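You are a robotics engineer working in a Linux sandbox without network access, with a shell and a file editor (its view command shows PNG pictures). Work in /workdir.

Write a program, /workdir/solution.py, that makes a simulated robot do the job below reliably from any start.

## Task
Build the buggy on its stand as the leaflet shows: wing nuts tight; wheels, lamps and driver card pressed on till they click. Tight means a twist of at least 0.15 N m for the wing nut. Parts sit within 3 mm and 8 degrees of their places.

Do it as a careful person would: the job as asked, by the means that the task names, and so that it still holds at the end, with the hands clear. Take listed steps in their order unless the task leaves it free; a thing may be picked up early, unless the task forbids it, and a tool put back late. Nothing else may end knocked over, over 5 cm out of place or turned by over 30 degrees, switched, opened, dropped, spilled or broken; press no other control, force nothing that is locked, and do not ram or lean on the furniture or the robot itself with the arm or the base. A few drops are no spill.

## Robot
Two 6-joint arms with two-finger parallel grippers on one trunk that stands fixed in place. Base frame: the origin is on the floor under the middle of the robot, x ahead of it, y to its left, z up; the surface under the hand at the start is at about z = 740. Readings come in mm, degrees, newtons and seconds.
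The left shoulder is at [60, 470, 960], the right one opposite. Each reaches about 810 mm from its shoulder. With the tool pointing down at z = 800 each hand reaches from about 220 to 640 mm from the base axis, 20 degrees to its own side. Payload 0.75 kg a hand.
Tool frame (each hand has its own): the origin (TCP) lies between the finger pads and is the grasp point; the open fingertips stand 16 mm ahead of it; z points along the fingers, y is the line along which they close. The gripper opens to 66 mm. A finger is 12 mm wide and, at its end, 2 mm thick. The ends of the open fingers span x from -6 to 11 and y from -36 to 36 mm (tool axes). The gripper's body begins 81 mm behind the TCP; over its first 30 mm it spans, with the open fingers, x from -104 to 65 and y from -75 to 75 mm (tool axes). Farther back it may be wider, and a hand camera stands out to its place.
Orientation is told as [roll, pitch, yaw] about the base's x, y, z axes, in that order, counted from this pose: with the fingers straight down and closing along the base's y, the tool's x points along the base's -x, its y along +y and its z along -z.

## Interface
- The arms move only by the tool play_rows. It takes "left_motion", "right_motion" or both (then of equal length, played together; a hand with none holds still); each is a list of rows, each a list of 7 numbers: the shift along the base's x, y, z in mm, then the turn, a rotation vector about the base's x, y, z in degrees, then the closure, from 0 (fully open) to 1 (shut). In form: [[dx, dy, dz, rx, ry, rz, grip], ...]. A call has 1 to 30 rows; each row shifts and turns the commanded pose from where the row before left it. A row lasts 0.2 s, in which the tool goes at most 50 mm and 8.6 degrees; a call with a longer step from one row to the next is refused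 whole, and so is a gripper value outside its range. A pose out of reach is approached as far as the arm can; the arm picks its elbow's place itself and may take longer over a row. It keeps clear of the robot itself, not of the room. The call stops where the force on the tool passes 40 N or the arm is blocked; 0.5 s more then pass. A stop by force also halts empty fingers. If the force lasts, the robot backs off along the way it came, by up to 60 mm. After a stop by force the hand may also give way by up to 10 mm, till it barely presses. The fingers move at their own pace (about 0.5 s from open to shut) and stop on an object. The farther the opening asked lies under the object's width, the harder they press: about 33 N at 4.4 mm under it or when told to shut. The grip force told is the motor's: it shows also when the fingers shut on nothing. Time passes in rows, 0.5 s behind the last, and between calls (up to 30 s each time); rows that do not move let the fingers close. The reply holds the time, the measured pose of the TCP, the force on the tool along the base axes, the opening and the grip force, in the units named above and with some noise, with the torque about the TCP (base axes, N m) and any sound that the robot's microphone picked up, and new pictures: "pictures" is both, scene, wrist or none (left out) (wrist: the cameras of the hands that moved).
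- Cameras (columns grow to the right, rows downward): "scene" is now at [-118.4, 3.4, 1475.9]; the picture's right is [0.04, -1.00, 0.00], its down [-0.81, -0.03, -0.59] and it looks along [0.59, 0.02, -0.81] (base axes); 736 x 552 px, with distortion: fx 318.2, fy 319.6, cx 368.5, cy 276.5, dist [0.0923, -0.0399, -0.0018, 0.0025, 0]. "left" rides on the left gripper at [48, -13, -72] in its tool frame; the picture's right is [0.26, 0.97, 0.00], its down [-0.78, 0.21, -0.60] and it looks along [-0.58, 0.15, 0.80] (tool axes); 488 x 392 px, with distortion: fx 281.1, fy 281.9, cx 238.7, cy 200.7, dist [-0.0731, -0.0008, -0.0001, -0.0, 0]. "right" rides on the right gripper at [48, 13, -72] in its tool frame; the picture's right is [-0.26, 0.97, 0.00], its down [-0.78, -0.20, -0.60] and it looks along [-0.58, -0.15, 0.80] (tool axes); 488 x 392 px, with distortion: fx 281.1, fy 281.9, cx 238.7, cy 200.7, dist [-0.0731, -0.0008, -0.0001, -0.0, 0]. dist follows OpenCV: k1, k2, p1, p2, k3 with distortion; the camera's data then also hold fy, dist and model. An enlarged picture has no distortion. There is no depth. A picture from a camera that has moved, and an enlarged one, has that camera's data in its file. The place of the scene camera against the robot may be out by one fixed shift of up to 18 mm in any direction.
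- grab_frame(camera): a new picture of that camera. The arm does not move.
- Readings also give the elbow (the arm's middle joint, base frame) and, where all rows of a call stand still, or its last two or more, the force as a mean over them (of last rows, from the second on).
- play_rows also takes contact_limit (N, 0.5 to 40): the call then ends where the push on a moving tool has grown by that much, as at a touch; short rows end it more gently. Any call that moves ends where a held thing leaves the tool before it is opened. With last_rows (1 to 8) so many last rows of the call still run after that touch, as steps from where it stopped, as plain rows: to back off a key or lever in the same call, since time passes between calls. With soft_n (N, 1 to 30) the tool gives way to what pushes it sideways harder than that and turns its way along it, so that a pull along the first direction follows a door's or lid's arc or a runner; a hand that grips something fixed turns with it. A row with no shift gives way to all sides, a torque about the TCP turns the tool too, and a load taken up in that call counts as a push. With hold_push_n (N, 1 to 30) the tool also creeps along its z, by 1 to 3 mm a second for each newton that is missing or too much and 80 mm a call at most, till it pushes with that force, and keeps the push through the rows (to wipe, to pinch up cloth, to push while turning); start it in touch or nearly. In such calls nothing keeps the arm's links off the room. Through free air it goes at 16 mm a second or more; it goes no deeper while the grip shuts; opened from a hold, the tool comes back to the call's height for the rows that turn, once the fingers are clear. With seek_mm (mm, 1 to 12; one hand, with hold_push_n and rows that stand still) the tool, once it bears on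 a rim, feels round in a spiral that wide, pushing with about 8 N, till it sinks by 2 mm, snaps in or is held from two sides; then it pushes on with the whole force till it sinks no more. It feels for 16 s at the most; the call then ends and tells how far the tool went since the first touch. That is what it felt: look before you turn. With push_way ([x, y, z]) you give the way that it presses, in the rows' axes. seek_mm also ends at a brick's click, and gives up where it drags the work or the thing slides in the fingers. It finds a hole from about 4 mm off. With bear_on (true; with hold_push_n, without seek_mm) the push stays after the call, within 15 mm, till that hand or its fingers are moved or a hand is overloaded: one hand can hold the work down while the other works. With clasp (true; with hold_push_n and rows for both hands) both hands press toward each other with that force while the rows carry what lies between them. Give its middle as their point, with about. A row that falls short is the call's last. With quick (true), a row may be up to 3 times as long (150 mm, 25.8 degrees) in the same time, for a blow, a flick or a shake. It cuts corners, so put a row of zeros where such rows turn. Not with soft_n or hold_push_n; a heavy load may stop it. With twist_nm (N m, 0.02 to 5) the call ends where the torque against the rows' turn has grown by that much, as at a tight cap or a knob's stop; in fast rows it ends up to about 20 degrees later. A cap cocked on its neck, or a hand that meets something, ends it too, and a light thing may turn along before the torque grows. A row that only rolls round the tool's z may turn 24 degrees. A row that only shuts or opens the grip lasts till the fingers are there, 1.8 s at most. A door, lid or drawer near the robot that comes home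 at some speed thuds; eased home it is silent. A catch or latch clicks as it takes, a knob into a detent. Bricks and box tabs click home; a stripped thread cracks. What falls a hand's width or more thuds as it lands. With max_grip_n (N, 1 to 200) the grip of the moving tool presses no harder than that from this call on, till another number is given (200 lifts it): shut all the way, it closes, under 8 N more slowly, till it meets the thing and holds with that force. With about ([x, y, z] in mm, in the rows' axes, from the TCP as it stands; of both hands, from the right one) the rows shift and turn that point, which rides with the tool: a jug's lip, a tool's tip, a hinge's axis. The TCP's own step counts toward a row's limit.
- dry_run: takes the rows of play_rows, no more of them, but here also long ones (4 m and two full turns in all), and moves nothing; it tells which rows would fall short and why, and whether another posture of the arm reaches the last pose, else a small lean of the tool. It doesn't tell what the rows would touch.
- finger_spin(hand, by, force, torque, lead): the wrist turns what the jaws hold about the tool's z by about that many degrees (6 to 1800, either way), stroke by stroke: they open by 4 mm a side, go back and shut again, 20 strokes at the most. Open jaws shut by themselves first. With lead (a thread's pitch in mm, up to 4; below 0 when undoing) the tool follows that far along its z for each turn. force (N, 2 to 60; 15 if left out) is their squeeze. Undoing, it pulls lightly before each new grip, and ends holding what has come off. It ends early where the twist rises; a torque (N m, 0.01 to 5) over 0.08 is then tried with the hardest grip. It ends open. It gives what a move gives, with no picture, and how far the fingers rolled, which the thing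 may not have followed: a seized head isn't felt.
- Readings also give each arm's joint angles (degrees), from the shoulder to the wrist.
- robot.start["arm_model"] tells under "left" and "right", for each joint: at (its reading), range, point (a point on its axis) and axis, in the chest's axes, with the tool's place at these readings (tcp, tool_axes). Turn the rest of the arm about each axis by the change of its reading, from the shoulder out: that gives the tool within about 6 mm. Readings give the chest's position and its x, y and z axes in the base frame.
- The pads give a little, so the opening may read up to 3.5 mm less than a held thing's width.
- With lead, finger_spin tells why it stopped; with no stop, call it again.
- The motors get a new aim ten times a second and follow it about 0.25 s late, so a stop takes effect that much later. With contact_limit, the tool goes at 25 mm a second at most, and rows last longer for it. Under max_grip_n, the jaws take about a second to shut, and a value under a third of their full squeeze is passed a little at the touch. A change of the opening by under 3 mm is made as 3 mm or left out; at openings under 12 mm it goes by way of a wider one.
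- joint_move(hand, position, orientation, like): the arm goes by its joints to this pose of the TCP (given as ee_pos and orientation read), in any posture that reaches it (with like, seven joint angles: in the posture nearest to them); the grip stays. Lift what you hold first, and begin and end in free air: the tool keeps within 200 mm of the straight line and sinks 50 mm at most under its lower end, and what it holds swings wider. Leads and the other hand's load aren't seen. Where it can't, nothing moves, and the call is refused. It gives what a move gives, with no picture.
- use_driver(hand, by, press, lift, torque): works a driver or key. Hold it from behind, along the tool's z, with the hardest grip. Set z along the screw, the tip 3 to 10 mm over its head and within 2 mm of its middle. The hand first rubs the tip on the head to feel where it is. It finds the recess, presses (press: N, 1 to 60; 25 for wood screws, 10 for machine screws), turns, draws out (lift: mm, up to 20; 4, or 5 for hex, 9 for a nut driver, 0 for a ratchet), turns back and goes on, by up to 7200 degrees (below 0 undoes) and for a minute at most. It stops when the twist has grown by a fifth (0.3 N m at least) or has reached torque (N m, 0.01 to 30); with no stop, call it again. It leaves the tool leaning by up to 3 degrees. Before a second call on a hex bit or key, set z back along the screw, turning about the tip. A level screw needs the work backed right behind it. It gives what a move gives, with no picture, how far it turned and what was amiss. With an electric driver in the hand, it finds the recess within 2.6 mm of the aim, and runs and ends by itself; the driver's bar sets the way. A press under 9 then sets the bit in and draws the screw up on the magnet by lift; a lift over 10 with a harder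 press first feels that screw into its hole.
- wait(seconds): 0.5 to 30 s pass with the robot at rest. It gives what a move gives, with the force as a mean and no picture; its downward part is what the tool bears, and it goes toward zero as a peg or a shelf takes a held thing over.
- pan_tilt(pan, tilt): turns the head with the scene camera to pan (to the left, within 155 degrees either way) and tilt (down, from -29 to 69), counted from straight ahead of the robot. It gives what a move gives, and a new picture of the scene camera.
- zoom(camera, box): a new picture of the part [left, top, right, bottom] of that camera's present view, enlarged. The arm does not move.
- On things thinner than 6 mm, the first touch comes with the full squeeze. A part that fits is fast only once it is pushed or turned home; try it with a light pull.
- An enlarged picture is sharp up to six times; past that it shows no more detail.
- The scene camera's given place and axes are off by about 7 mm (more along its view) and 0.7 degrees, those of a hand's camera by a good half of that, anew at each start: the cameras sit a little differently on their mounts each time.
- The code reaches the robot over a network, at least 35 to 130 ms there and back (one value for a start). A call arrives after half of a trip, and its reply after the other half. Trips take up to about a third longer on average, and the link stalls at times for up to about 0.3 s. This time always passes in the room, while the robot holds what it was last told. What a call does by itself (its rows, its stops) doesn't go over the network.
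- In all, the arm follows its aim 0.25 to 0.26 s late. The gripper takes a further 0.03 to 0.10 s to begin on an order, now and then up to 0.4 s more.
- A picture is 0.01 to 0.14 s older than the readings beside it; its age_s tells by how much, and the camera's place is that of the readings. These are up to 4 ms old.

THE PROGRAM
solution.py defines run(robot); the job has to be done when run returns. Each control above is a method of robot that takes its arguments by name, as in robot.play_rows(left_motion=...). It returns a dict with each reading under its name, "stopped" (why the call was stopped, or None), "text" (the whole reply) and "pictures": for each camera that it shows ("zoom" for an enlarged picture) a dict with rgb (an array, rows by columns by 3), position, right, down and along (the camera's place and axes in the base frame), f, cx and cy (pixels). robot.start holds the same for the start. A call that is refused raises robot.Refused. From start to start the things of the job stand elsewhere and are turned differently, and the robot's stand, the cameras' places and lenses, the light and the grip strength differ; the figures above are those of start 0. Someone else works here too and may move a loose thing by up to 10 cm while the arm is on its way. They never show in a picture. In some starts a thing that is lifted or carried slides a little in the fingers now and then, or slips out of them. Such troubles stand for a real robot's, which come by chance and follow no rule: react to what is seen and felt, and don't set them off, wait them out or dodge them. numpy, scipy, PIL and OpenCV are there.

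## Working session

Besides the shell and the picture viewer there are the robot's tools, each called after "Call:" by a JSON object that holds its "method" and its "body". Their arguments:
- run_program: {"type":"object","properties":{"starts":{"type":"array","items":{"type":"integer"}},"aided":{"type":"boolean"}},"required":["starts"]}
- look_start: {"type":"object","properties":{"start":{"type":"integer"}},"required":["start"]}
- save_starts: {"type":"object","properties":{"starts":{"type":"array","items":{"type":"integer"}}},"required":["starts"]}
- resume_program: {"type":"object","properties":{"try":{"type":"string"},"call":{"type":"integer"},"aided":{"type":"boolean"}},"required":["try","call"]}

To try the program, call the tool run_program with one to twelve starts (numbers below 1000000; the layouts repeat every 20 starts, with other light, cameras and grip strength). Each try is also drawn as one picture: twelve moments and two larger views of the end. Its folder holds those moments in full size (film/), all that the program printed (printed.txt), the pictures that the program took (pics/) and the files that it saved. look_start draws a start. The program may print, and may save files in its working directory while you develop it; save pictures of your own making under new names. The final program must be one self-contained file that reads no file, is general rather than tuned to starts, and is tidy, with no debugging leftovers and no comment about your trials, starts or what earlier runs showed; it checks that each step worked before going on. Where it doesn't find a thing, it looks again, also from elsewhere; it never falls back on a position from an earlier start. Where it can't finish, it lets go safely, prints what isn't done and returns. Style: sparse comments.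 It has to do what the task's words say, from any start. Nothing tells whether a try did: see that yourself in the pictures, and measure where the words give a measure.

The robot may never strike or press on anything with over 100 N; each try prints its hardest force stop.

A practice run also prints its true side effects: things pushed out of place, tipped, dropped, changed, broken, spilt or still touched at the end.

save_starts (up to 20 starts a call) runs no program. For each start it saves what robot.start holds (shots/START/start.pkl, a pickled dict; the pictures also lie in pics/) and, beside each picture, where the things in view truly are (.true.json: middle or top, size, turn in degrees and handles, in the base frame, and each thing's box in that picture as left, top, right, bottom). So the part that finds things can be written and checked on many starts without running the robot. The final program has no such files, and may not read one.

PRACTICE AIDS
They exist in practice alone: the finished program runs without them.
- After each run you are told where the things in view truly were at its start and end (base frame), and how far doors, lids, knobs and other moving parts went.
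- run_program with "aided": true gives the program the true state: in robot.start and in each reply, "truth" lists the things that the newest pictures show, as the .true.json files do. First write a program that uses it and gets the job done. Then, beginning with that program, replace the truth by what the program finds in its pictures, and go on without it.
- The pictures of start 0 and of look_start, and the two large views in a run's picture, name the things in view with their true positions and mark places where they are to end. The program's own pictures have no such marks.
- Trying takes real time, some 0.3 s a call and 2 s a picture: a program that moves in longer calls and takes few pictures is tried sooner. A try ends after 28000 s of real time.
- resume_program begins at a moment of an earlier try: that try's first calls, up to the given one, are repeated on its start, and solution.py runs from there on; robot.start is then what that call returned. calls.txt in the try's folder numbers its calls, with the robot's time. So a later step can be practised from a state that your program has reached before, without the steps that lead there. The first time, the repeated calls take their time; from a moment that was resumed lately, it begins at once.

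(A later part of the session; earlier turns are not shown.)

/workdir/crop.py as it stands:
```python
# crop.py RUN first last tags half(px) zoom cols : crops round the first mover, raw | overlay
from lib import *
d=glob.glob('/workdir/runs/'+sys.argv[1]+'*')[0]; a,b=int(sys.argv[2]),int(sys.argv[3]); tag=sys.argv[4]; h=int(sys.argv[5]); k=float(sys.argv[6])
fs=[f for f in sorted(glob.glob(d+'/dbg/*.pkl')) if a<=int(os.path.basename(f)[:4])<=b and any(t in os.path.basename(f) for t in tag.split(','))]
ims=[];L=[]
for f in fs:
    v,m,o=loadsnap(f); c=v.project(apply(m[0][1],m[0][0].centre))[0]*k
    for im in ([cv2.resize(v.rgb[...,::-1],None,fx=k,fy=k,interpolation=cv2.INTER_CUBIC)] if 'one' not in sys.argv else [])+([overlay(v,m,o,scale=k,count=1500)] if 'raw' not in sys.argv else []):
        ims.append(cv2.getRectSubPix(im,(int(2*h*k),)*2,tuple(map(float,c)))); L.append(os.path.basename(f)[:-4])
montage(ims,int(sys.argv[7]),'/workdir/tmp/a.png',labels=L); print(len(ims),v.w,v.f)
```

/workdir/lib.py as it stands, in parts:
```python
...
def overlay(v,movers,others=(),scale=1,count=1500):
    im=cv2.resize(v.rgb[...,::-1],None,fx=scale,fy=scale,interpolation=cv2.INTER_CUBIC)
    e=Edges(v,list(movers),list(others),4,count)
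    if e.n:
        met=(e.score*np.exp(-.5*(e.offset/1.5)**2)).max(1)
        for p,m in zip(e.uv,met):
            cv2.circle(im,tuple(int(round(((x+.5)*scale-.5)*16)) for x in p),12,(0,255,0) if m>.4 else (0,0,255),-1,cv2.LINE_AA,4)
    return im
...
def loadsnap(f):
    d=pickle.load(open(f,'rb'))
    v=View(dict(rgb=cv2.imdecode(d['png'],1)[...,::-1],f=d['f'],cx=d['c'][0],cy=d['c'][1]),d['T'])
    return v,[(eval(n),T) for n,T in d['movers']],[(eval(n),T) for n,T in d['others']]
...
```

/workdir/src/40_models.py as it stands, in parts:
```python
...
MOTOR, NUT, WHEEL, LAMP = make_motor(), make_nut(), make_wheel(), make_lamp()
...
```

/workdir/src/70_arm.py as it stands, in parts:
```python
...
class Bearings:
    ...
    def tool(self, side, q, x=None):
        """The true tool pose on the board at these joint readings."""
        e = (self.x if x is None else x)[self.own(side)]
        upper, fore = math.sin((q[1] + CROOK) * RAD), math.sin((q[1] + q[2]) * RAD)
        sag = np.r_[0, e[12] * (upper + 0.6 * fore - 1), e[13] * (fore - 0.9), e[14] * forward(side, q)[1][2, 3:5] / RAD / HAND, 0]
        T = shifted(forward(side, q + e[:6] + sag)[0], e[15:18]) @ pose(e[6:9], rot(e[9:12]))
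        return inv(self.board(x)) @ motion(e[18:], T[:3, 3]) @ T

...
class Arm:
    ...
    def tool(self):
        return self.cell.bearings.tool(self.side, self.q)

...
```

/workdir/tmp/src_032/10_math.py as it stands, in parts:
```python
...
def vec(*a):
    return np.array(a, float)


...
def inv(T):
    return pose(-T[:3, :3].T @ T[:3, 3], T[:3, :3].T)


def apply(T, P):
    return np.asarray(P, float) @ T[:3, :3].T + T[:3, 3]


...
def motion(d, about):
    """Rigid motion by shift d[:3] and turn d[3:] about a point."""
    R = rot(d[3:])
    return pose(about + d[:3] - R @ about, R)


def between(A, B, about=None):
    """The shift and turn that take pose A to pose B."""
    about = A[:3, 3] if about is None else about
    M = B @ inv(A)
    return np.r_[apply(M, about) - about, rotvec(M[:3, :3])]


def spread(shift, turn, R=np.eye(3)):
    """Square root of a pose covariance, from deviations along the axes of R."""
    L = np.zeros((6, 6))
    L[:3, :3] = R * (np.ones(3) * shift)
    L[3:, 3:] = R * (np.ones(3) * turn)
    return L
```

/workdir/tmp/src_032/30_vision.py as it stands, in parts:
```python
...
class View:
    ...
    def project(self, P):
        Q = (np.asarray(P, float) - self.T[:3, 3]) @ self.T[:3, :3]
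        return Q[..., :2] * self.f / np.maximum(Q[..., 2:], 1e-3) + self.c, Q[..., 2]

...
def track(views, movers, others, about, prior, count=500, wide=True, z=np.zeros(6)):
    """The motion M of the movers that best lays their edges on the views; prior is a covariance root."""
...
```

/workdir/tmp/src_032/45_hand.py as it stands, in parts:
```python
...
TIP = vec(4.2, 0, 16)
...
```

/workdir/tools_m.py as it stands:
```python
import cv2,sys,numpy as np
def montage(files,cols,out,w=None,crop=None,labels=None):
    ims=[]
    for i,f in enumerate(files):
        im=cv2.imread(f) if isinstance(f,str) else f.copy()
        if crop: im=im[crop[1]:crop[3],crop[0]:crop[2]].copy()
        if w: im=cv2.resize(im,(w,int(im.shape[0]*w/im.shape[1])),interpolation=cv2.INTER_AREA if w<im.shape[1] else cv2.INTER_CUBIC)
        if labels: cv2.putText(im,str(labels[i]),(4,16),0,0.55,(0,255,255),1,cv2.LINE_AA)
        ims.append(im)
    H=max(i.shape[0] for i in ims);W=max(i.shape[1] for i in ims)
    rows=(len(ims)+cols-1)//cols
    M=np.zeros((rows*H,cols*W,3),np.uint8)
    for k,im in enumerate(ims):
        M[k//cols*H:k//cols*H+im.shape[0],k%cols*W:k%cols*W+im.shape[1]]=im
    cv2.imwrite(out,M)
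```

```bash
cd /workdir && awk '$1>=462 && $1<=600' runs/034_start9/log.txt | grep -E " (leg|seen|stroke|pinch|width|TROUBLE) " | cut -c1-150
```

```text
462 803s width 50.70 52
466 806s    seen aside [2.5 0.0 16.1] h [7.9] turn [-0.4 0.0 -0.1] F [4.3 -3.2 0.0]
468 808s    seen aside [-0.5 0.0 0.1] h [6.1] turn [0.3 -0.0 0.0] F [-10.8 8.7 2.1]
470 810s    stroke aside [0.4 0.0 -0.3] h [-1.4] turn [0.4 0.1 0.0] F [-13.2 10.9 3.5]
471 810s    seen aside [0.3 0.0 -0.1] h [-1.7] turn [0.4 -0.0 0.1] F [-13.2 10.9 3.5]
473 811s    seen aside [0.9 0.0 -0.1] h [-1.8] turn [1.0 -0.0 0.4] F [-15.4 15.2 8.9]
475 812s    seen aside [1.0 0.0 0.5] h [-1.9] turn [0.8 -0.0 0.1] F [-17.6 17.8 7.9]
477 814s    seen aside [-0.4 0.0 3.8] h [-2.7] turn [0.8 -0.0 1.1] F [-19.9 17.6 7.7]
481 818s    stroke aside [0.7 0.0 -1.8] h [-1.4] turn [0.3 0.2 0.3] F [-14.2 12.0 3.5]
482 818s    seen aside [0.1 0.0 -1.4] h [-0.9] turn [0.4 -0.0 0.2] F [-14.2 12.0 3.5]
485 821s    stroke aside [1.3 0.0 -1.0] h [-1.4] turn [-0.0 0.1 0.0] F [-12.7 11.4 2.7]
486 821s    seen aside [0.9 0.0 -1.3] h [-0.8] turn [-0.0 0.0 -0.1] F [-12.7 11.4 2.7]
488 823s    seen aside [-0.1 0.0 1.6] h [3.8] turn [0.0 -0.0 -0.2] F [-12.1 9.8 2.7]
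490 825s    stroke aside [1.3 0.0 -1.2] h [-0.6] turn [0.4 0.3 -0.1] F [-12.7 11.4 2.9]
493 828s    stroke aside [1.3 0.0 -1.3] h [-1.1] turn [0.1 -0.2 -0.1] F [-14.4 12.1 3.6]
495 830s    stroke aside [1.7 0.0 -0.4] h [-1.6] turn [0.0 0.1 -0.2] F [-12.4 10.7 2.6]
496 830s    seen aside [0.6 0.0 -0.5] h [-0.8] turn [-0.1 0.0 -0.1] F [-12.4 10.7 2.6]
498 832s    seen aside [0.1 0.0 2.2] h [3.3] turn [0.0 -0.0 0.1] F [-12.2 9.9 2.8]
500 834s    stroke aside [1.0 0.0 -0.5] h [-0.8] turn [0.3 0.2 -0.2] F [-13.3 11.5 2.5]
503 837s    stroke aside [0.7 0.0 -1.0] h [-1.3] turn [0.2 0.2 -0.2] F [-13.5 11.6 2.9]
504 837s    seen aside [0.1 0.0 -1.0] h [-0.9] turn [0.2 -0.0 -0.1] F [-13.5 11.6 2.9]
506 840s    stroke aside [1.6 0.0 -0.2] h [-1.4] turn [0.1 0.2 -0.2] F [-12.8 10.6 2.5]
507 840s    seen aside [1.3 0.0 -0.1] h [-0.9] turn [0.1 -0.0 -0.2] F [-12.8 10.6 2.5]
509 842s    seen aside [-0.3 0.0 1.6] h [4.3] turn [0.1 -0.0 0.2] F [-11.9 9.3 3.2]
511 843s    stroke aside [1.9 0.0 -1.0] h [-1.3] turn [0.2 0.2 -0.1] F [-12.9 11.4 1.9]
512 843s    seen aside [1.5 0.0 -0.9] h [-0.9] turn [0.2 -0.0 0.1] F [-12.9 11.4 1.9]
515 847s    stroke aside [1.1 0.0 -1.0] h [-1.0] turn [0.3 0.3 0.1] F [-13.8 12.3 3.0]
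518 850s    stroke aside [0.5 0.0 0.6] h [-1.4] turn [0.1 0.2 -0.0] F [-12.8 10.5 3.0]
519 850s    seen aside [-0.2 0.0 0.3] h [-0.8] turn [0.2 -0.0 0.1] F [-12.8 10.5 3.0]
521 851s    seen aside [-2.4 0.0 -0.1] h [4.1] turn [0.4 -0.0 -0.1] F [-10.3 8.0 1.2]
523 853s    stroke aside [2.6 0.0 -0.6] h [-1.0] turn [0.3 -0.2 0.1] F [-11.1 10.2 2.6]
526 856s    stroke aside [0.5 0.0 0.2] h [-1.5] turn [0.2 -0.3 0.1] F [-13.1 10.4 2.8]
527 856s    seen aside [-0.6 0.0 -0.0] h [-0.9] turn [0.2 -0.0 0.1] F [-13.1 10.4 2.8]
530 860s    stroke aside [0.9 0.0 -0.5] h [-1.0] turn [0.1 -0.0 -0.0] F [-12.4 11.4 2.0]
532 861s    seen aside [-0.4 0.0 1.8] h [3.9] turn [0.1 -0.0 0.1] F [-13.3 10.3 2.2]
534 863s    stroke aside [-0.4 0.0 -1.2] h [-0.9] turn [0.2 0.1 0.1] F [-12.8 10.5 2.5]
537 866s    stroke aside [1.8 0.0 0.1] h [-1.4] turn [0.2 -0.2 -0.1] F [-13.2 11.6 2.0]
538 866s    seen aside [0.8 0.0 0.1] h [-0.8] turn [0.2 -0.0 0.0] F [-13.2 11.6 2.0]
541 869s    stroke aside [1.6 0.0 -0.8] h [-1.1] turn [0.1 0.1 -0.2] F [-13.7 10.6 3.8]
543 870s    seen aside [-1.2 0.0 -0.2] h [4.3] turn [0.1 -0.0 -0.1] F [-2.4 2.7 1.1]
545 872s    stroke aside [1.2 0.0 -1.3] h [-1.1] turn [0.3 0.2 -0.0] F [-13.0 11.8 3.1]
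548 875s    stroke aside [1.1 0.0 -0.1] h [-1.5] turn [0.3 0.4 0.2] F [-12.3 11.4 3.4]
549 875s    seen aside [0.5 0.0 -0.2] h [-0.9] turn [0.2 -0.0 0.3] F [-12.3 11.4 3.4]
552 879s    stroke aside [0.0 0.0 -1.4] h [-1.2] turn [0.4 0.2 -0.2] F [-12.9 11.5 3.2]
553 879s    seen aside [-0.6 0.0 -1.1] h [-0.9] turn [0.4 -0.0 -0.1] F [-12.9 11.5 3.2]
555 881s    seen aside [-1.0 0.0 2.5] h [2.6] turn [0.1 -0.0 -0.4] F [-12.3 9.8 2.2]
557 882s    stroke aside [1.7 0.0 -0.9] h [-1.1] turn [0.3 0.2 -0.4] F [-13.9 11.8 2.7]
560 886s    stroke aside [2.5 0.0 0.1] h [-1.8] turn [0.1 0.0 -0.1] F [-12.4 10.3 2.6]
561 886s    seen aside [1.6 0.0 0.3] h [-1.0] turn [0.1 -0.0 0.1] F [-12.4 10.3 2.6]
564 889s    stroke aside [1.6 0.0 -0.9] h [-1.3] turn [0.2 -0.0 0.1] F [-13.2 11.2 2.8]
565 889s    seen aside [1.1 0.0 -1.0] h [-1.0] turn [0.2 -0.0 0.1] F [-13.2 11.2 2.8]
566 890s TROUBLE the rear left wheel does not go in
578 904s leg wheel left 1.03 True lean 15.81 open 66.00 [0.0 0.0 1.0]
582 920s leg wheel left 3.60 True lean 45.08 open 66.00 [0.0 0.0 1.0]
588 928s pinch off [-0.4 0.4 -0.7 0.1 0.0 -0.4]
589 930s width 50.70 52
593 936s    seen aside [2.3 0.0 16.0] h [7.4] turn [-0.0 0.0 0.5] F [-1.3 1.9 3.1]
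595 938s    seen aside [0.1 0.0 0.1] h [5.6] turn [0.5 -0.0 0.3] F [-6.1 4.8 5.0]
597 940s    stroke aside [0.7 0.0 -0.4] h [-2.8] turn [0.5 -0.1 0.2] F [-10.2 6.1 3.6]
598 940s    seen aside [0.5 0.0 -0.1] h [-2.9] turn [0.5 -0.0 0.1] F [-10.2 6.1 3.6]
600 941s    seen aside [0.8 0.0 -0.6] h [-7.0] turn [0.0 0.0 0.4] F [-10.3 9.5 6.6]
```

```bash
cd /workdir && grep -E " (chassis|load) " runs/034_start9/log.txt | awk '($1>=440 && $1<=500) || ($1>=590 && $1<=630)' | cut -c1-100; ./r crop.py 034_start9 466 482 ins 90 2.6 4 one
```

```text
455 792s chassis [0.0 -0.0 -0.2 0.1 0.0 -1.9] 0.52 260.68
464 804s load [-0.4 0.1 -0.1 0.1 -0.3 -0.1] 0.66 121.65
466 806s load [0.3 -0.0 -0.2 -0.1 0.6 -0.0] 0.66 206.60
466 806s chassis [0.2 -0.1 0.2 -0.0 0.0 -1.6] 0.58 432.69
468 808s load [-0.0 0.0 0.0 -0.1 0.0 0.1] 0.50 206.59
468 808s load [-0.0 0.0 0.0 -0.4 0.0 -0.1] 0.50 209.13
468 808s chassis [0.2 -0.0 0.2 -0.1 0.0 -1.5] 0.54 427.42
471 810s load [-0.1 0.0 -0.0 -0.1 -0.1 -0.0] 0.39 207.48
471 810s load [-0.1 0.0 -0.0 -0.7 -0.1 -0.2] 0.39 206.10
471 810s chassis [0.2 -0.0 0.1 -0.1 -0.0 -1.5] 0.46 455.63
473 811s load [-0.3 -0.0 -0.1 -0.0 -0.2 -0.1] 0.44 206.39
473 811s load [-0.3 0.1 -0.1 -0.7 -0.2 -0.3] 0.44 206.91
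473 811s chassis [0.3 -0.0 0.1 -0.1 -0.1 -1.6] 0.45 478.11
475 812s load [-0.1 0.0 -0.5 -0.1 0.1 0.3] 0.42 205.77
475 812s load [-0.1 0.0 -0.5 -0.2 0.1 0.3] 0.42 205.78
475 812s chassis [0.4 -0.1 0.1 -0.1 -0.0 -1.7] 0.45 481.30
477 814s load [1.8 0.5 -3.4 0.5 -0.2 -0.0] 0.51 206.65
477 814s load [2.0 0.3 -3.9 4.6 -0.2 1.6] 0.50 200.62
477 814s chassis [0.5 -0.2 0.2 0.0 0.0 -1.9] 0.44 493.01
482 818s load [0.1 0.1 -0.2 0.1 -0.0 0.0] 0.53 207.65
482 818s load [0.1 0.1 -0.2 0.2 -0.0 0.1] 0.53 206.64
482 818s chassis [0.7 -0.3 0.0 0.1 -0.0 -1.7] 0.46 457.35
486 821s load [-0.1 -0.0 0.1 -0.1 -0.0 0.1] 0.52 206.64
486 821s load [-0.1 -0.0 0.1 -0.3 -0.0 -0.0] 0.53 205.64
486 821s chassis [0.7 -0.4 0.1 0.1 0.0 -1.6] 0.48 463.70
488 823s load [-0.0 -0.1 -0.0 -0.3 -0.0 -0.0] 0.55 205.82
488 823s load [0.0 0.0 -0.1 -0.9 -0.0 -0.3] 0.56 205.51
488 823s chassis [0.7 -0.5 0.1 0.0 0.1 -1.6] 0.52 421.51
496 830s load [0.1 0.1 -0.1 0.0 0.0 -0.0] 0.51 207.66
496 830s load [0.1 0.1 -0.1 0.0 0.0 -0.0] 0.51 207.67
496 830s chassis [0.7 -0.5 0.1 0.1 0.1 -1.5] 0.47 451.91
498 832s load [-0.0 0.1 -0.0 0.1 -0.0 0.1] 0.55 207.63
498 832s load [-0.0 0.0 -0.0 0.4 -0.0 0.2] 0.55 207.67
498 832s chassis [0.7 -0.6 0.1 0.1 0.1 -1.6] 0.54 434.30
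591 931s load [-0.4 0.2 -0.1 -0.7 0.2 -0.9] 0.74 109.95
593 936s load [0.2 0.0 -0.2 0.2 0.0 0.2] 0.67 106.45
593 936s chassis [0.5 -0.5 -0.2 0.0 0.0 -1.6] 0.55 366.80
595 938s load [-0.1 -0.0 0.1 -0.4 0.0 -0.4] 0.51 99.80
595 938s load [-0.1 -0.1 0.0 0.5 -0.0 0.6] 0.53 100.74
595 938s chassis [0.4 -0.6 -0.3 -0.1 -0.0 -1.5] 0.56 350.42
598 940s load [0.0 0.1 -0.0 -0.3 -0.0 -0.4] 0.47 99.74
598 940s load [0.1 0.1 -0.1 -0.4 -0.0 -0.3] 0.48 102.64
598 940s chassis [0.3 -0.6 -0.4 -0.1 -0.1 -1.5] 0.52 332.91
600 941s load [-0.0 0.0 0.1 -0.2 -0.0 -0.4] 0.48 106.44
600 941s load [-0.0 -0.0 0.1 -0.1 0.0 -0.3] 0.50 104.84
600 941s chassis [0.2 -0.6 -0.4 -0.0 -0.2 -1.6] 0.53 336.09
627 967s chassis [0.2 -0.9 0.1 0.3 0.0 -1.5] 0.49 315.05
7 488 246.9
```

View /workdir/tmp/a.png

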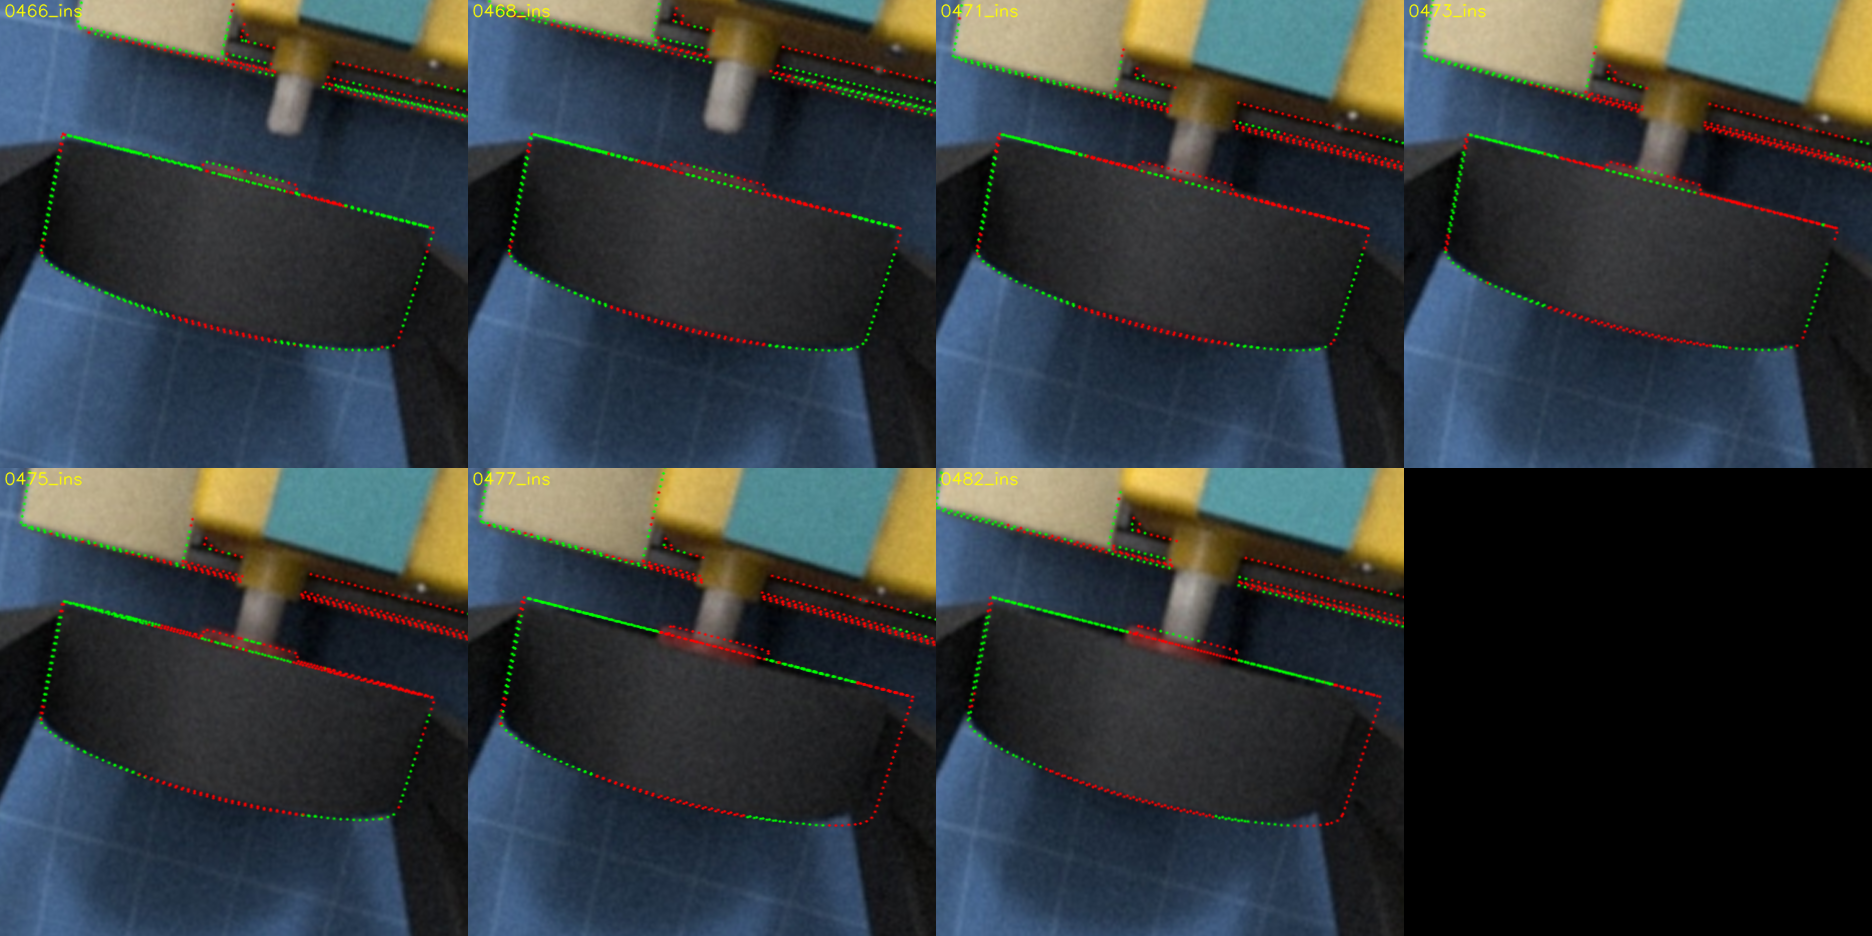

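```bash
cd /workdir && cat > tmp/v.py <<'E'
from lib import *
d='runs/034_start9/dbg/'
v0,m0,o0=loadsnap(d+'0466_ins.pkl'); tool=lambda o:(o[-1][1]+o[-2][1])/2
G=inv(tool(o0))@m0[0][1]; print('wheel centre in tool',G[:3,3]-TIP, G[:3,1])
ims=[]
for n in (468,475,477,482,498):
    v,m,o=loadsnap(d+'%04d_ins.pkl'%n); T=tool(o); res=[]
    for a in (0,-8,8,-16,16,-25,25):
      for dz in(0,3,-3):
        M=T@motion(vec(0,0,dz,0,a,0),TIP)@G
        f=track([v],[(WHEEL.shape,M)],o+m[1:],apply(T,TIP),spread(vec(2,.3,2),vec(1,6,1),T[:3,:3]),300)
        res.append((f.quality,a,dz,f.M@M))
    res.sort(key=lambda r:-r[0])
    print(n,' | '.join('%.2f %s'%(r[0],between(G,inv(T)@r[3]).round(1)) for r in res[:9:4]))
    c=v.project(res[0][3][:3,3])[0]*2.6
    ims.append(cv2.getRectSubPix(overlay(v,[(WHEEL.shape,res[0][3])],o+m[1:],2.6),(468,400),tuple(map(float,c))))
montage(ims,3,'tmp/a.png')
E
./r tmp/v.py
```

```text
wheel centre in tool [-0.41  0.13 -4.43] [-0.93  0.   -0.38]
468 0.47 [-0.2  0.   0.2  0.1  0.1  0.2] | 0.46 [-0.1 -0.   0.1 -0.1  0.   0.1] | 0.45 [-0.2 -0.   0.1 -0.1  0.   0.1]
475 0.43 [-0.6  0.  -0.4  0.   0.1  0.6] | 0.42 [-0.6  0.1 -0.2 -0.2  0.4  0.2] | 0.42 [-0.5  0.2 -0.2 -0.4  0.5 -0.3]
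477 0.54 [-0.4  0.2 -0.8 -0.9  1.3 -0.3] | 0.53 [-0.4  0.2 -0.8 -0.1  1.3  0. ] | 0.48 [ 1.6  0.6 -4.4  0.8 -0.2  0.4]
482 0.57 [-0.4  0.1 -0.8 -0.2  1.4 -0. ] | 0.55 [-0.4  0.1 -0.7 -0.3  1.4 -0.1] | 0.50 [ 1.4  0.4 -4.2  0.2 -0.3  0.2]
498 0.58 [-0.4  0.1 -0.8 -0.5  1.3  0. ] | 0.57 [-0.5  0.1 -0.7 -0.2  1.3  0.1] | 0.43 [ 0.1  0.3 -3.9  0.1 -3.   0.9]
```

View /workdir/tmp/a.png

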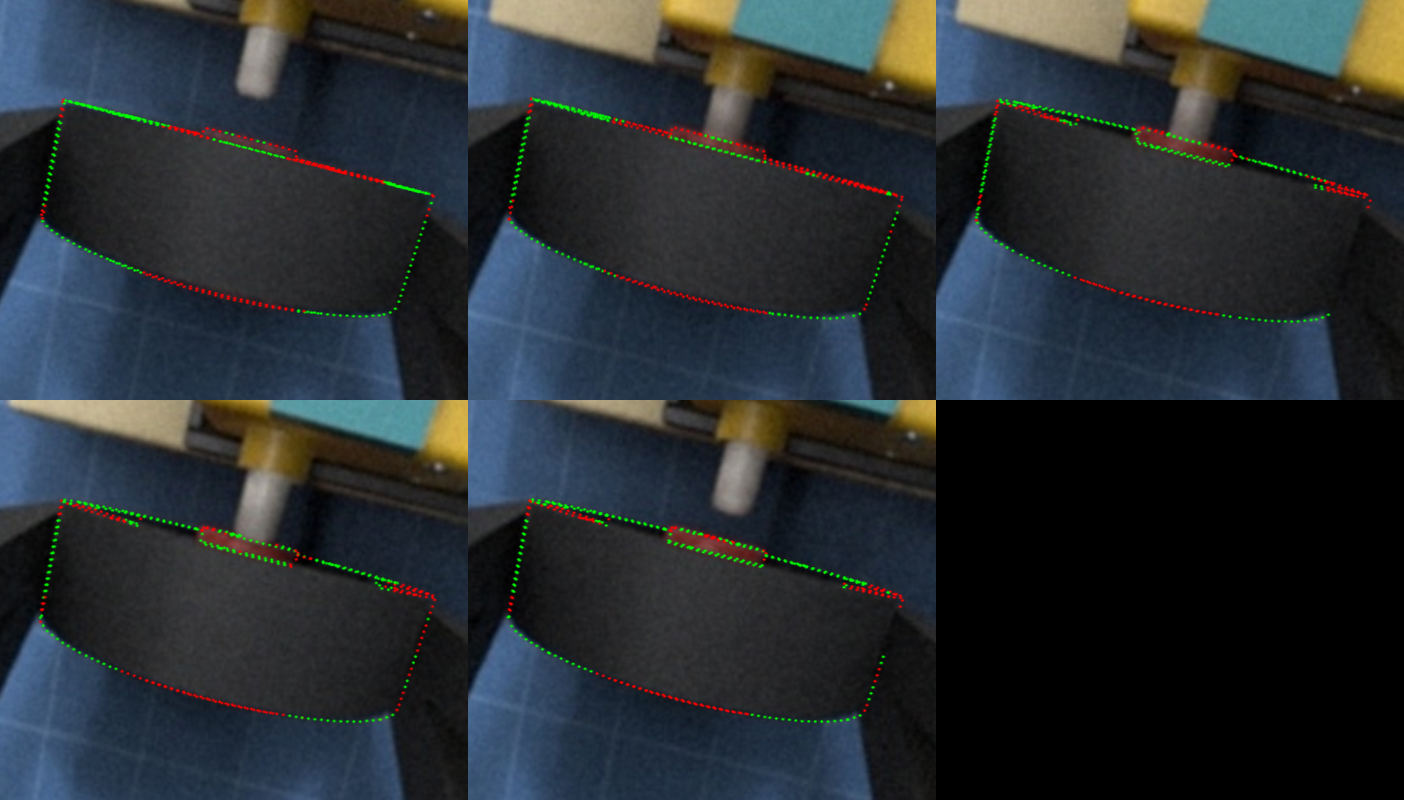

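```bash
cd /workdir && wc -l src/* && cat src/70_arm.py
```

```text
    77 src/10_math.py
   121 src/20_solids.py
   205 src/30_vision.py
   187 src/40_models.py
   104 src/45_hand.py
   255 src/50_find.py
   216 src/60_plan.py
   354 src/70_arm.py
   163 src/75_cell.py
   174 src/80_skills.py
   247 src/81_fit.py
   118 src/82_screw.py
    87 src/83_board.py
   105 src/90_main.py
  2413 total
# ---------------------------------------------------------------- the arms

class Trouble(Exception):
    """A step cannot go on as it was planned."""


class Bearings:
    """A Kalman filter for the board's pose and for what each arm's readings miss."""
    ARM = np.r_[1.2, 1.2, 1.5, 2.5, 2.5, 2.5, 3, 3, 4, 0.7, 0.7, 0.7, 0.5, 1.2, 0.4, 2, 2, 2]
    DRIFT = vec(0.5, 0.5, 0.5, 0.15, 0.15, 0.15)

    def __init__(self, board):
        self.start, self.x = board, np.zeros(54)
        self.P = np.diag(np.r_[10, 10, 6, 0.5, 0.5, 1, self.ARM, self.DRIFT, self.ARM, self.DRIFT] ** 2)

    def own(self, side):
        return np.arange(24) + (6 if side > 0 else 30)

    def board(self, x=None):
        return motion((self.x if x is None else x)[:6], self.start[:3, 3]) @ self.start

    def tool(self, side, q, x=None):
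        """The true tool pose on the board at these joint readings."""
        e = (self.x if x is None else x)[self.own(side)]
        upper, fore = math.sin((q[1] + CROOK) * RAD), math.sin((q[1] + q[2]) * RAD)
        sag = np.r_[0, e[12] * (upper + 0.6 * fore - 1), e[13] * (fore - 0.9), e[14] * forward(side, q)[1][2, 3:5] / RAD / HAND, 0]
        T = shifted(forward(side, q + e[:6] + sag)[0], e[15:18]) @ pose(e[6:9], rot(e[9:12]))
        return inv(self.board(x)) @ motion(e[18:], T[:3, 3]) @ T

    def drift(self, side, way):
        """Forgets the local part of an arm's error as its joints travel."""
        i, keep = self.own(side)[18:], math.exp(-way / 30)
        self.x[i] *= keep
        self.P[i] *= keep
        self.P[:, i] *= keep
        self.P[i, i] += (1 - keep ** 2) * self.DRIFT ** 2

    def jolt(self, shift):
        self.P[[0, 1, 5], [0, 1, 5]] += vec(shift, shift, shift / 5) ** 2

    def shift(self, board):
        self.x[:6] = between(self.start, board)
        self.jolt(3)

    def doubt(self, side, q, about):
        """How the tool's pose about a point depends on the state, and its covariance."""
        T, H = self.tool(side, q), np.zeros((6, 54))
        for i in np.r_[:6, self.own(side)]:
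            H[:, i] = between(T, self.tool(side, q, self.x + 0.01 * np.eye(54)[i]), about) / 0.01
        return H, H @ self.P @ H.T

    def learn(self, H, before, change, after):
        gain = self.P @ H.T @ np.linalg.inv(before)
        self.x += gain @ change
        self.P += gain @ (after - before) @ gain.T


class Play:
    """Each joint rests anywhere within its band round its aim less its lead; both are learnt as the arm moves."""
    SCATTER = vec(0.06, 0.14, 0.12, 0.05, 0.06, 0.1)

    def __init__(self, side):
        self.side, self.x = side, vec(0, 0, 0, 0, 0, 0, 0.31, 0.76, 0.45, 0.1, 0.1, 0.3)
        self.P = np.diag(vec(0.08, 0.25, 0.15, 0.08, 0.1, 0.1, 0.06, 0.15, 0.1, 0.04, 0.04, 0.08) ** 2)

    @property
    def band(self):
        return np.maximum(self.x[6:], 0.03)

    def lead(self, q):
        upper, fore = math.sin((q[1] + CROOK) * RAD), math.sin((q[1] + q[2]) * RAD)
        return self.x[:6] - vec(0, 0.83 * upper + 0.5 * fore, 0.52 * fore, 0, 0, 0)

    def rest(self, q, aim):
        middle = aim - self.lead(q)
        return np.clip(q, middle - self.band, middle + self.band)

    def aims(self, q, aim, path):
        """The aims that lead the joints from q through a path."""
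        found = []
        for goal in path:
            share = np.clip((goal - q) / self.SCATTER, -1, 1)
            aim = goal + (aim - q) * (1 - abs(share)) + self.lead(goal) * abs(share) + self.band * share
            q = self.rest(q, aim)
            found.append(aim)
        return found

    def learn(self, before, aims, after):
        q, way, gone, edge = before, np.zeros(6), np.zeros(6), aims[-1].copy()
        for aim in aims:
            step = self.rest(q, aim) - q
            moved = abs(step) > 1e-6
            gone = np.where(step * way < 0, 0, gone) + abs(step)
            q, way, edge = q + step, np.where(moved, np.sign(step), way), np.where(moved, aim, edge)
        self.P[:6, :6] += np.diag(self.SCATTER ** 2) * min(1.5, 0.03 + 0.04 * norm((after - before)[:5]))
        i = np.nonzero(gone > 2 * self.SCATTER)[0]
        H = np.c_[np.eye(6), np.diag(way)][i]
        # The arm's own solution for a pose is a little off in its turn.
        S = 0.18 * np.linalg.pinv(forward(self.side, after)[1], 1e-3)[i, 3:]
        C = np.linalg.inv(H @ self.P @ H.T + S @ S.T + np.diag(self.SCATTER[i] ** 2))
        miss = (edge - after - self.lead(after) - way * self.band)[i]
        gain = self.P @ H.T @ C / max(1, miss @ C @ miss / 20)
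        self.x += gain @ miss
        self.P -= gain @ H @ self.P


def line(A, B, pace, turn=6.0):
    """Poses from A to B, in steps of no more than `pace` mm and `turn` degrees."""
    d = between(A, B)
    n = int(max(norm(d[:3]) / pace, norm(d[3:]) / turn)) + 1
    return [motion(d * (k + 1) / n, A[:3, 3]) @ A for k in range(n)]


class Arm:
    """One arm with its gripper and camera. Tool poses are true poses on the board unless they are readings or aims."""

    def __init__(self, cell, name, side):
        self.cell, self.name, self.side, self.play = cell, name, side, Play(side)
        self.aim = self.q = self.mount = self.part = self.grasp = self.braced = None
        self.closure, self.width, self.synced, self.parked = 0.0, 0.0, False, False

    def hear(self, reply):
        angles = Rotation.from_euler('xyz', reply[self.name + '_orientation'], degrees=True)
        self.read = pose(reply[self.name + '_ee_pos'], angles.as_matrix() @ DOWN)
        q = inverse(self.side, self.read)[0]
        if self.q is not None and self.cell.bearings:
            self.cell.bearings.drift(self.side, norm((q - self.q) * (1, 1, 1, 1, 1, 0.3)))
        self.q, self.opening = q, reply[self.name + '_grip_width']
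        self.force, self.moment = vec(*reply[self.name + '_contact_force']), vec(*reply[self.name + '_moment'])

    @property
    def board(self):
        return self.cell.bearings.board()

    @property
    def tool(self):
        return self.cell.bearings.tool(self.side, self.q)

    @property
    def load(self):
        """The pose of the part in the hand."""
        return self.tool @ inv(self.grasp)

    def joints(self, T):
        """The joint readings at which the tool is at T."""
        read = self.board @ T
        for _ in range(3):
            q = inverse(self.side, read)[0]
            read = forward(self.side, q)[0] @ inv(self.cell.bearings.tool(self.side, q)) @ T
        return inverse(self.side, read)[0]

    def body(self, T=None):
        """The hand, and what it holds, as things."""
        T = self.tool if T is None else T
        held = [(self.part.kind.shape, T @ inv(self.grasp))] if self.part else []
        return finger_things(T, max(self.opening, self.width if self.part else 0)) + held

    def send(self, aims, free=True, turn=8.4, **options):
        """Plays rows through these aims. Returns the reason for a stop, if there was one."""
        poses = [self.aim]
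        for T in aims:
            poses += line(poses[-1], T, 48, turn)
        for k in range(0, len(poses) - 1, 30):
            piece, before = poses[k:k + 31], self.q
            rows = [[*map(float, between(A, B)), self.closure] for A, B in zip(piece, piece[1:])]
            reply = self.cell.call('play_rows', pictures='none', **{self.name + '_motion': rows}, **options)
            self.aim, self.parked = piece[-1], False
            dev.move(self, before, piece, free, options)  #dev
            if reply['stopped']:
                self.aim, self.synced = self.read, False
            if self.part and self.opening < self.width - 5.5:
                part, self.part = self.part, None
                part.T = settle(part.kind, self.load, self.cell.things(part))[0]
                raise Trouble(f'the {part.kind.name} slipped out of the fingers')
            if reply['stopped']:
                return reply['stopped']
            if free:
                self.play.learn(before, list(inverse(self.side, np.array(piece[1:]))[0]), self.q)
        return None

    def follow(self, path, **options):
        aims = self.play.aims(self.q, inverse(self.side, self.aim)[0], path)
        return self.send([forward(self.side, np.clip(q, *LIMITS.T - vec(2, -2)[:, None]))[0] for q in aims], **options)

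    def sync(self):
        """Gives the arm a known aim, near where it stands."""
        if not self.synced:
            self.aim = forward(self.side, self.q + self.play.lead(self.q))[0]
            angles = Rotation.from_matrix(self.aim[:3, :3] @ DOWN).as_euler('xyz', degrees=True)
            self.cell.call('joint_move', hand=self.name, position=self.aim[:3, 3].tolist(), orientation=angles.tolist())
            self.synced = True

    def glide(self, *goals, pace=12.0, **options):
        """Goes straight through these poses."""
        poses = [self.tool]
        for T in goals:
            poses += line(poses[-1], T, pace)
        return self.follow([self.joints(T) for T in poses[1:]], **options)

    def steps(self, corners):
        path = []
        for a, b in zip(corners, corners[1:]):
            d = forward(self.side, (a + b) / 2)[1] @ (b - a)
            n = math.ceil(max(norm(d[:3]) / 40, norm(d[3:]) / 7.2, 1e-6))
            path += [a + (b - a) * (k + 1) / n for k in range(n)]
        return path

    def route(self, goal, things):
        """Joint readings from here to a goal, as high over the things as need be."""
        points = hand_points(max(self.opening, WIDE * (1 - self.closure)))[::2]
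        if self.part:
            points = np.r_[points, apply(inv(self.grasp), self.part.kind.outline)]

        def room(q):
            return clearance(apply(self.cell.bearings.tool(self.side, q), points), things, 0, 22)

        best, first, last = None, room(self.q), room(goal)
        for lift in (0, 4, 8, 13, 19, 26):
            up = vec(0, -lift, 0, 0, lift, 0)
            path = self.steps([self.q, np.clip(self.q + up, *LIMITS.T), np.clip(goal + up, *LIMITS.T), goal])
            gone = np.cumsum([norm((forward(self.side, b)[1] @ (b - a)) * (1, 1, 1, 2, 2, 2)) for a, b in zip([self.q] + path, path)])
            want = np.minimum(21, np.minimum(first - 1 + 0.2 * gone, last - 1 + 0.2 * (gone[-1] - gone)))
            short = max(w - room(q) for w, q in zip(want, path))
            if best is None or short < best[0] - 1:
                best = short, path
            if short <= 0:
                break
        return best[1]

    def travel(self, T):
        """Goes to a pose in free air, clear of everything on the way."""
        other = self.cell.other(self)
        if not other.parked and not other.part and other.braced is None:
            other.park()
        self.go(self.joints(T))

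    def go(self, goal):
        self.sync()
        other = self.cell.other(self)
        if self.cell.bearings:
            path = self.route(goal, self.cell.obstacles() + other.body() + [(PALM, other.tool)])
        else:
            path = self.steps([self.q, goal])
        before = ([self.q] + path)[-2]
        stopped = self.follow(path[:-1] + [before + (goal - before) * k for k in (0.6, 0.9, 1)])
        if stopped:
            raise Trouble(f'the {self.name} arm was stopped: {stopped}')

    def park(self):
        self.go(inverse(self.side, pose((330, 490 * self.side, 1030), DOWN))[0])
        self.parked = True

    def slant(self, at, way, side=1):
        """A way to come to a point, near `way`, on which none of the three big joints stands still or turns back."""
        out = unit((at - apply(inv(self.board), vec(60, 470 * self.side, 960))) * (1, 1, 0))
        axes = np.array([-Z, out, side * np.cross(Z, out)])
        shares = axes @ way
        slant = np.where(abs(shares) < 0.4, 0.4, shares) @ axes
        return slant / (slant @ way)

    def onward(self, shift, slant):
        """The nearest to a shift that the arm can make with no big joint turning back from its way along the slant."""
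        B = self.tool[:3, :3] @ self.read[:3, :3].T @ np.linalg.inv(np.linalg.inv(forward(self.side, self.q)[1])[:3, :3])
        B = B * np.sign(np.linalg.solve(B, slant))
        return B @ nnls(B, shift)[0]

    def creep(self, *shifts, **options):
        """Shifts the aim without turning it, which the arm follows best."""
        R = self.read[:3, :3] @ self.tool[:3, :3].T
        return self.send([shifted(self.aim, R @ d) for d in shifts], **options)

    def roll(self, degrees):
        count = int(abs(degrees) / 22) + 1
        return self.send([self.aim @ pose(R=about_z(degrees * (k + 1) / count)) for k in range(count)], False, 24)

    def push(self, force, at):
        """Winds the soft joints up so that the hand, which touches something, pushes with that force at a point."""
        if self.braced is None:
            self.braced = inverse(self.side, self.aim)[0]
        R = self.read[:3, :3] @ self.tool[:3, :3].T
        force, lever = R @ force, R @ (at - self.tool[:3, 3])
        J = forward(self.side, self.q)[1]
        torques = (J[:3].T @ force / RAD + J[3:].T @ np.cross(lever, force)) / 1000
        return self.send([forward(self.side, self.braced + torques / STIFFNESS)[0]], free=False)

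    def relax(self):
        if self.braced is not None:
            aim, self.braced = forward(self.side, self.braced)[0], None
            if self.synced:
                self.send([aim], free=False)

    def rise(self, height=70.0):
        """Lifts the hand straight up out of the things."""
        self.relax()
        short = height - apply(self.tool, TIP)[2]
        if short > 0:
            self.glide(shifted(self.tool, Z * short), pace=8)

    def settle(self, T, back, tolerance=1.1):
        """Brings the fingertips, which have come in against `back`, to their place at T."""
        for _ in range(4):
            off = apply(T, TIP) - apply(self.tool, TIP)
            if norm(off) < tolerance:
                return
            if norm(np.cross(off, back)) < 0.7 * tolerance and off @ back < 0:
                self.creep(-back * norm(off))
            else:
                self.glide(T)

    def grip(self, opening):
        self.closure = float(np.clip(1 - opening / WIDE, 0, 1))
        parked = self.parked
        self.send([self.aim], free=False)
        self.parked = parked

    def picture(self):
        pic = self.cell.call('zoom', camera=self.name, box=[0, 0, *self.frame])['pictures']['zoom']
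        return View(pic, self.tool @ self.mount)

    def calibrate(self, pic):
        """Finds where the camera sits on the hand, from the fingers in its picture."""
        self.frame = pic['rgb'].shape[1::-1]
        self.mount = inv(self.read) @ camera_pose(pic)
        view, fingers = View(pic, self.mount), finger_things(np.eye(4), self.opening)
        fit = track([view], fingers, [], self.mount[:3, 3], spread(4, 0.6))
        dev.note('mount', self.name, between(np.eye(4), fit.M, self.mount[:3, 3]), fit.quality)  #dev
        if fit.quality > 0.5:
            self.mount = inv(fit.M) @ self.mount

    def look(self):
        """Takes a picture, and learns from the board in it where the hand is."""
        cell, bearings = self.cell, self.cell.bearings
        view = self.picture()
        bearings.drift(self.side, 1.5)
        about = view.T[:3, 3].copy()
        calm, rng, best = bearings.P.copy(), np.random.default_rng(0), None
        for trial, jolt in enumerate((0, 0, 0, 3, 3, 8, 8, 0, 0, 8)):
            bearings.P = calm.copy()
            bearings.jolt(jolt)
            H, doubt = bearings.doubt(self.side, self.q, about)
            fit = track([view], cell.fixed(), cell.things()[2:] + self.body(), about, np.linalg.cholesky(doubt),
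                        z=rng.normal(size=6) * (trial > 0))
            if best is None or fit.quality > best[0].quality + 0.05:
                best = fit, H, doubt, bearings.P
            if fit.quality > 0.45 or fit.points < 40:
                break
        fit, H, doubt, P = best
        dev.note('look', self.name, -between(np.eye(4), fit.M, about), np.sqrt(np.diag(doubt)), fit.quality, fit.points, trial)  #dev
        view.sure = fit.quality > 0.33 and fit.points >= 40
        bearings.P = P if view.sure else calm
        if view.sure:
            bearings.learn(H, doubt, between(view.T, inv(fit.M) @ view.T), fit.cov)
            view.T = self.tool @ self.mount
        return view
```

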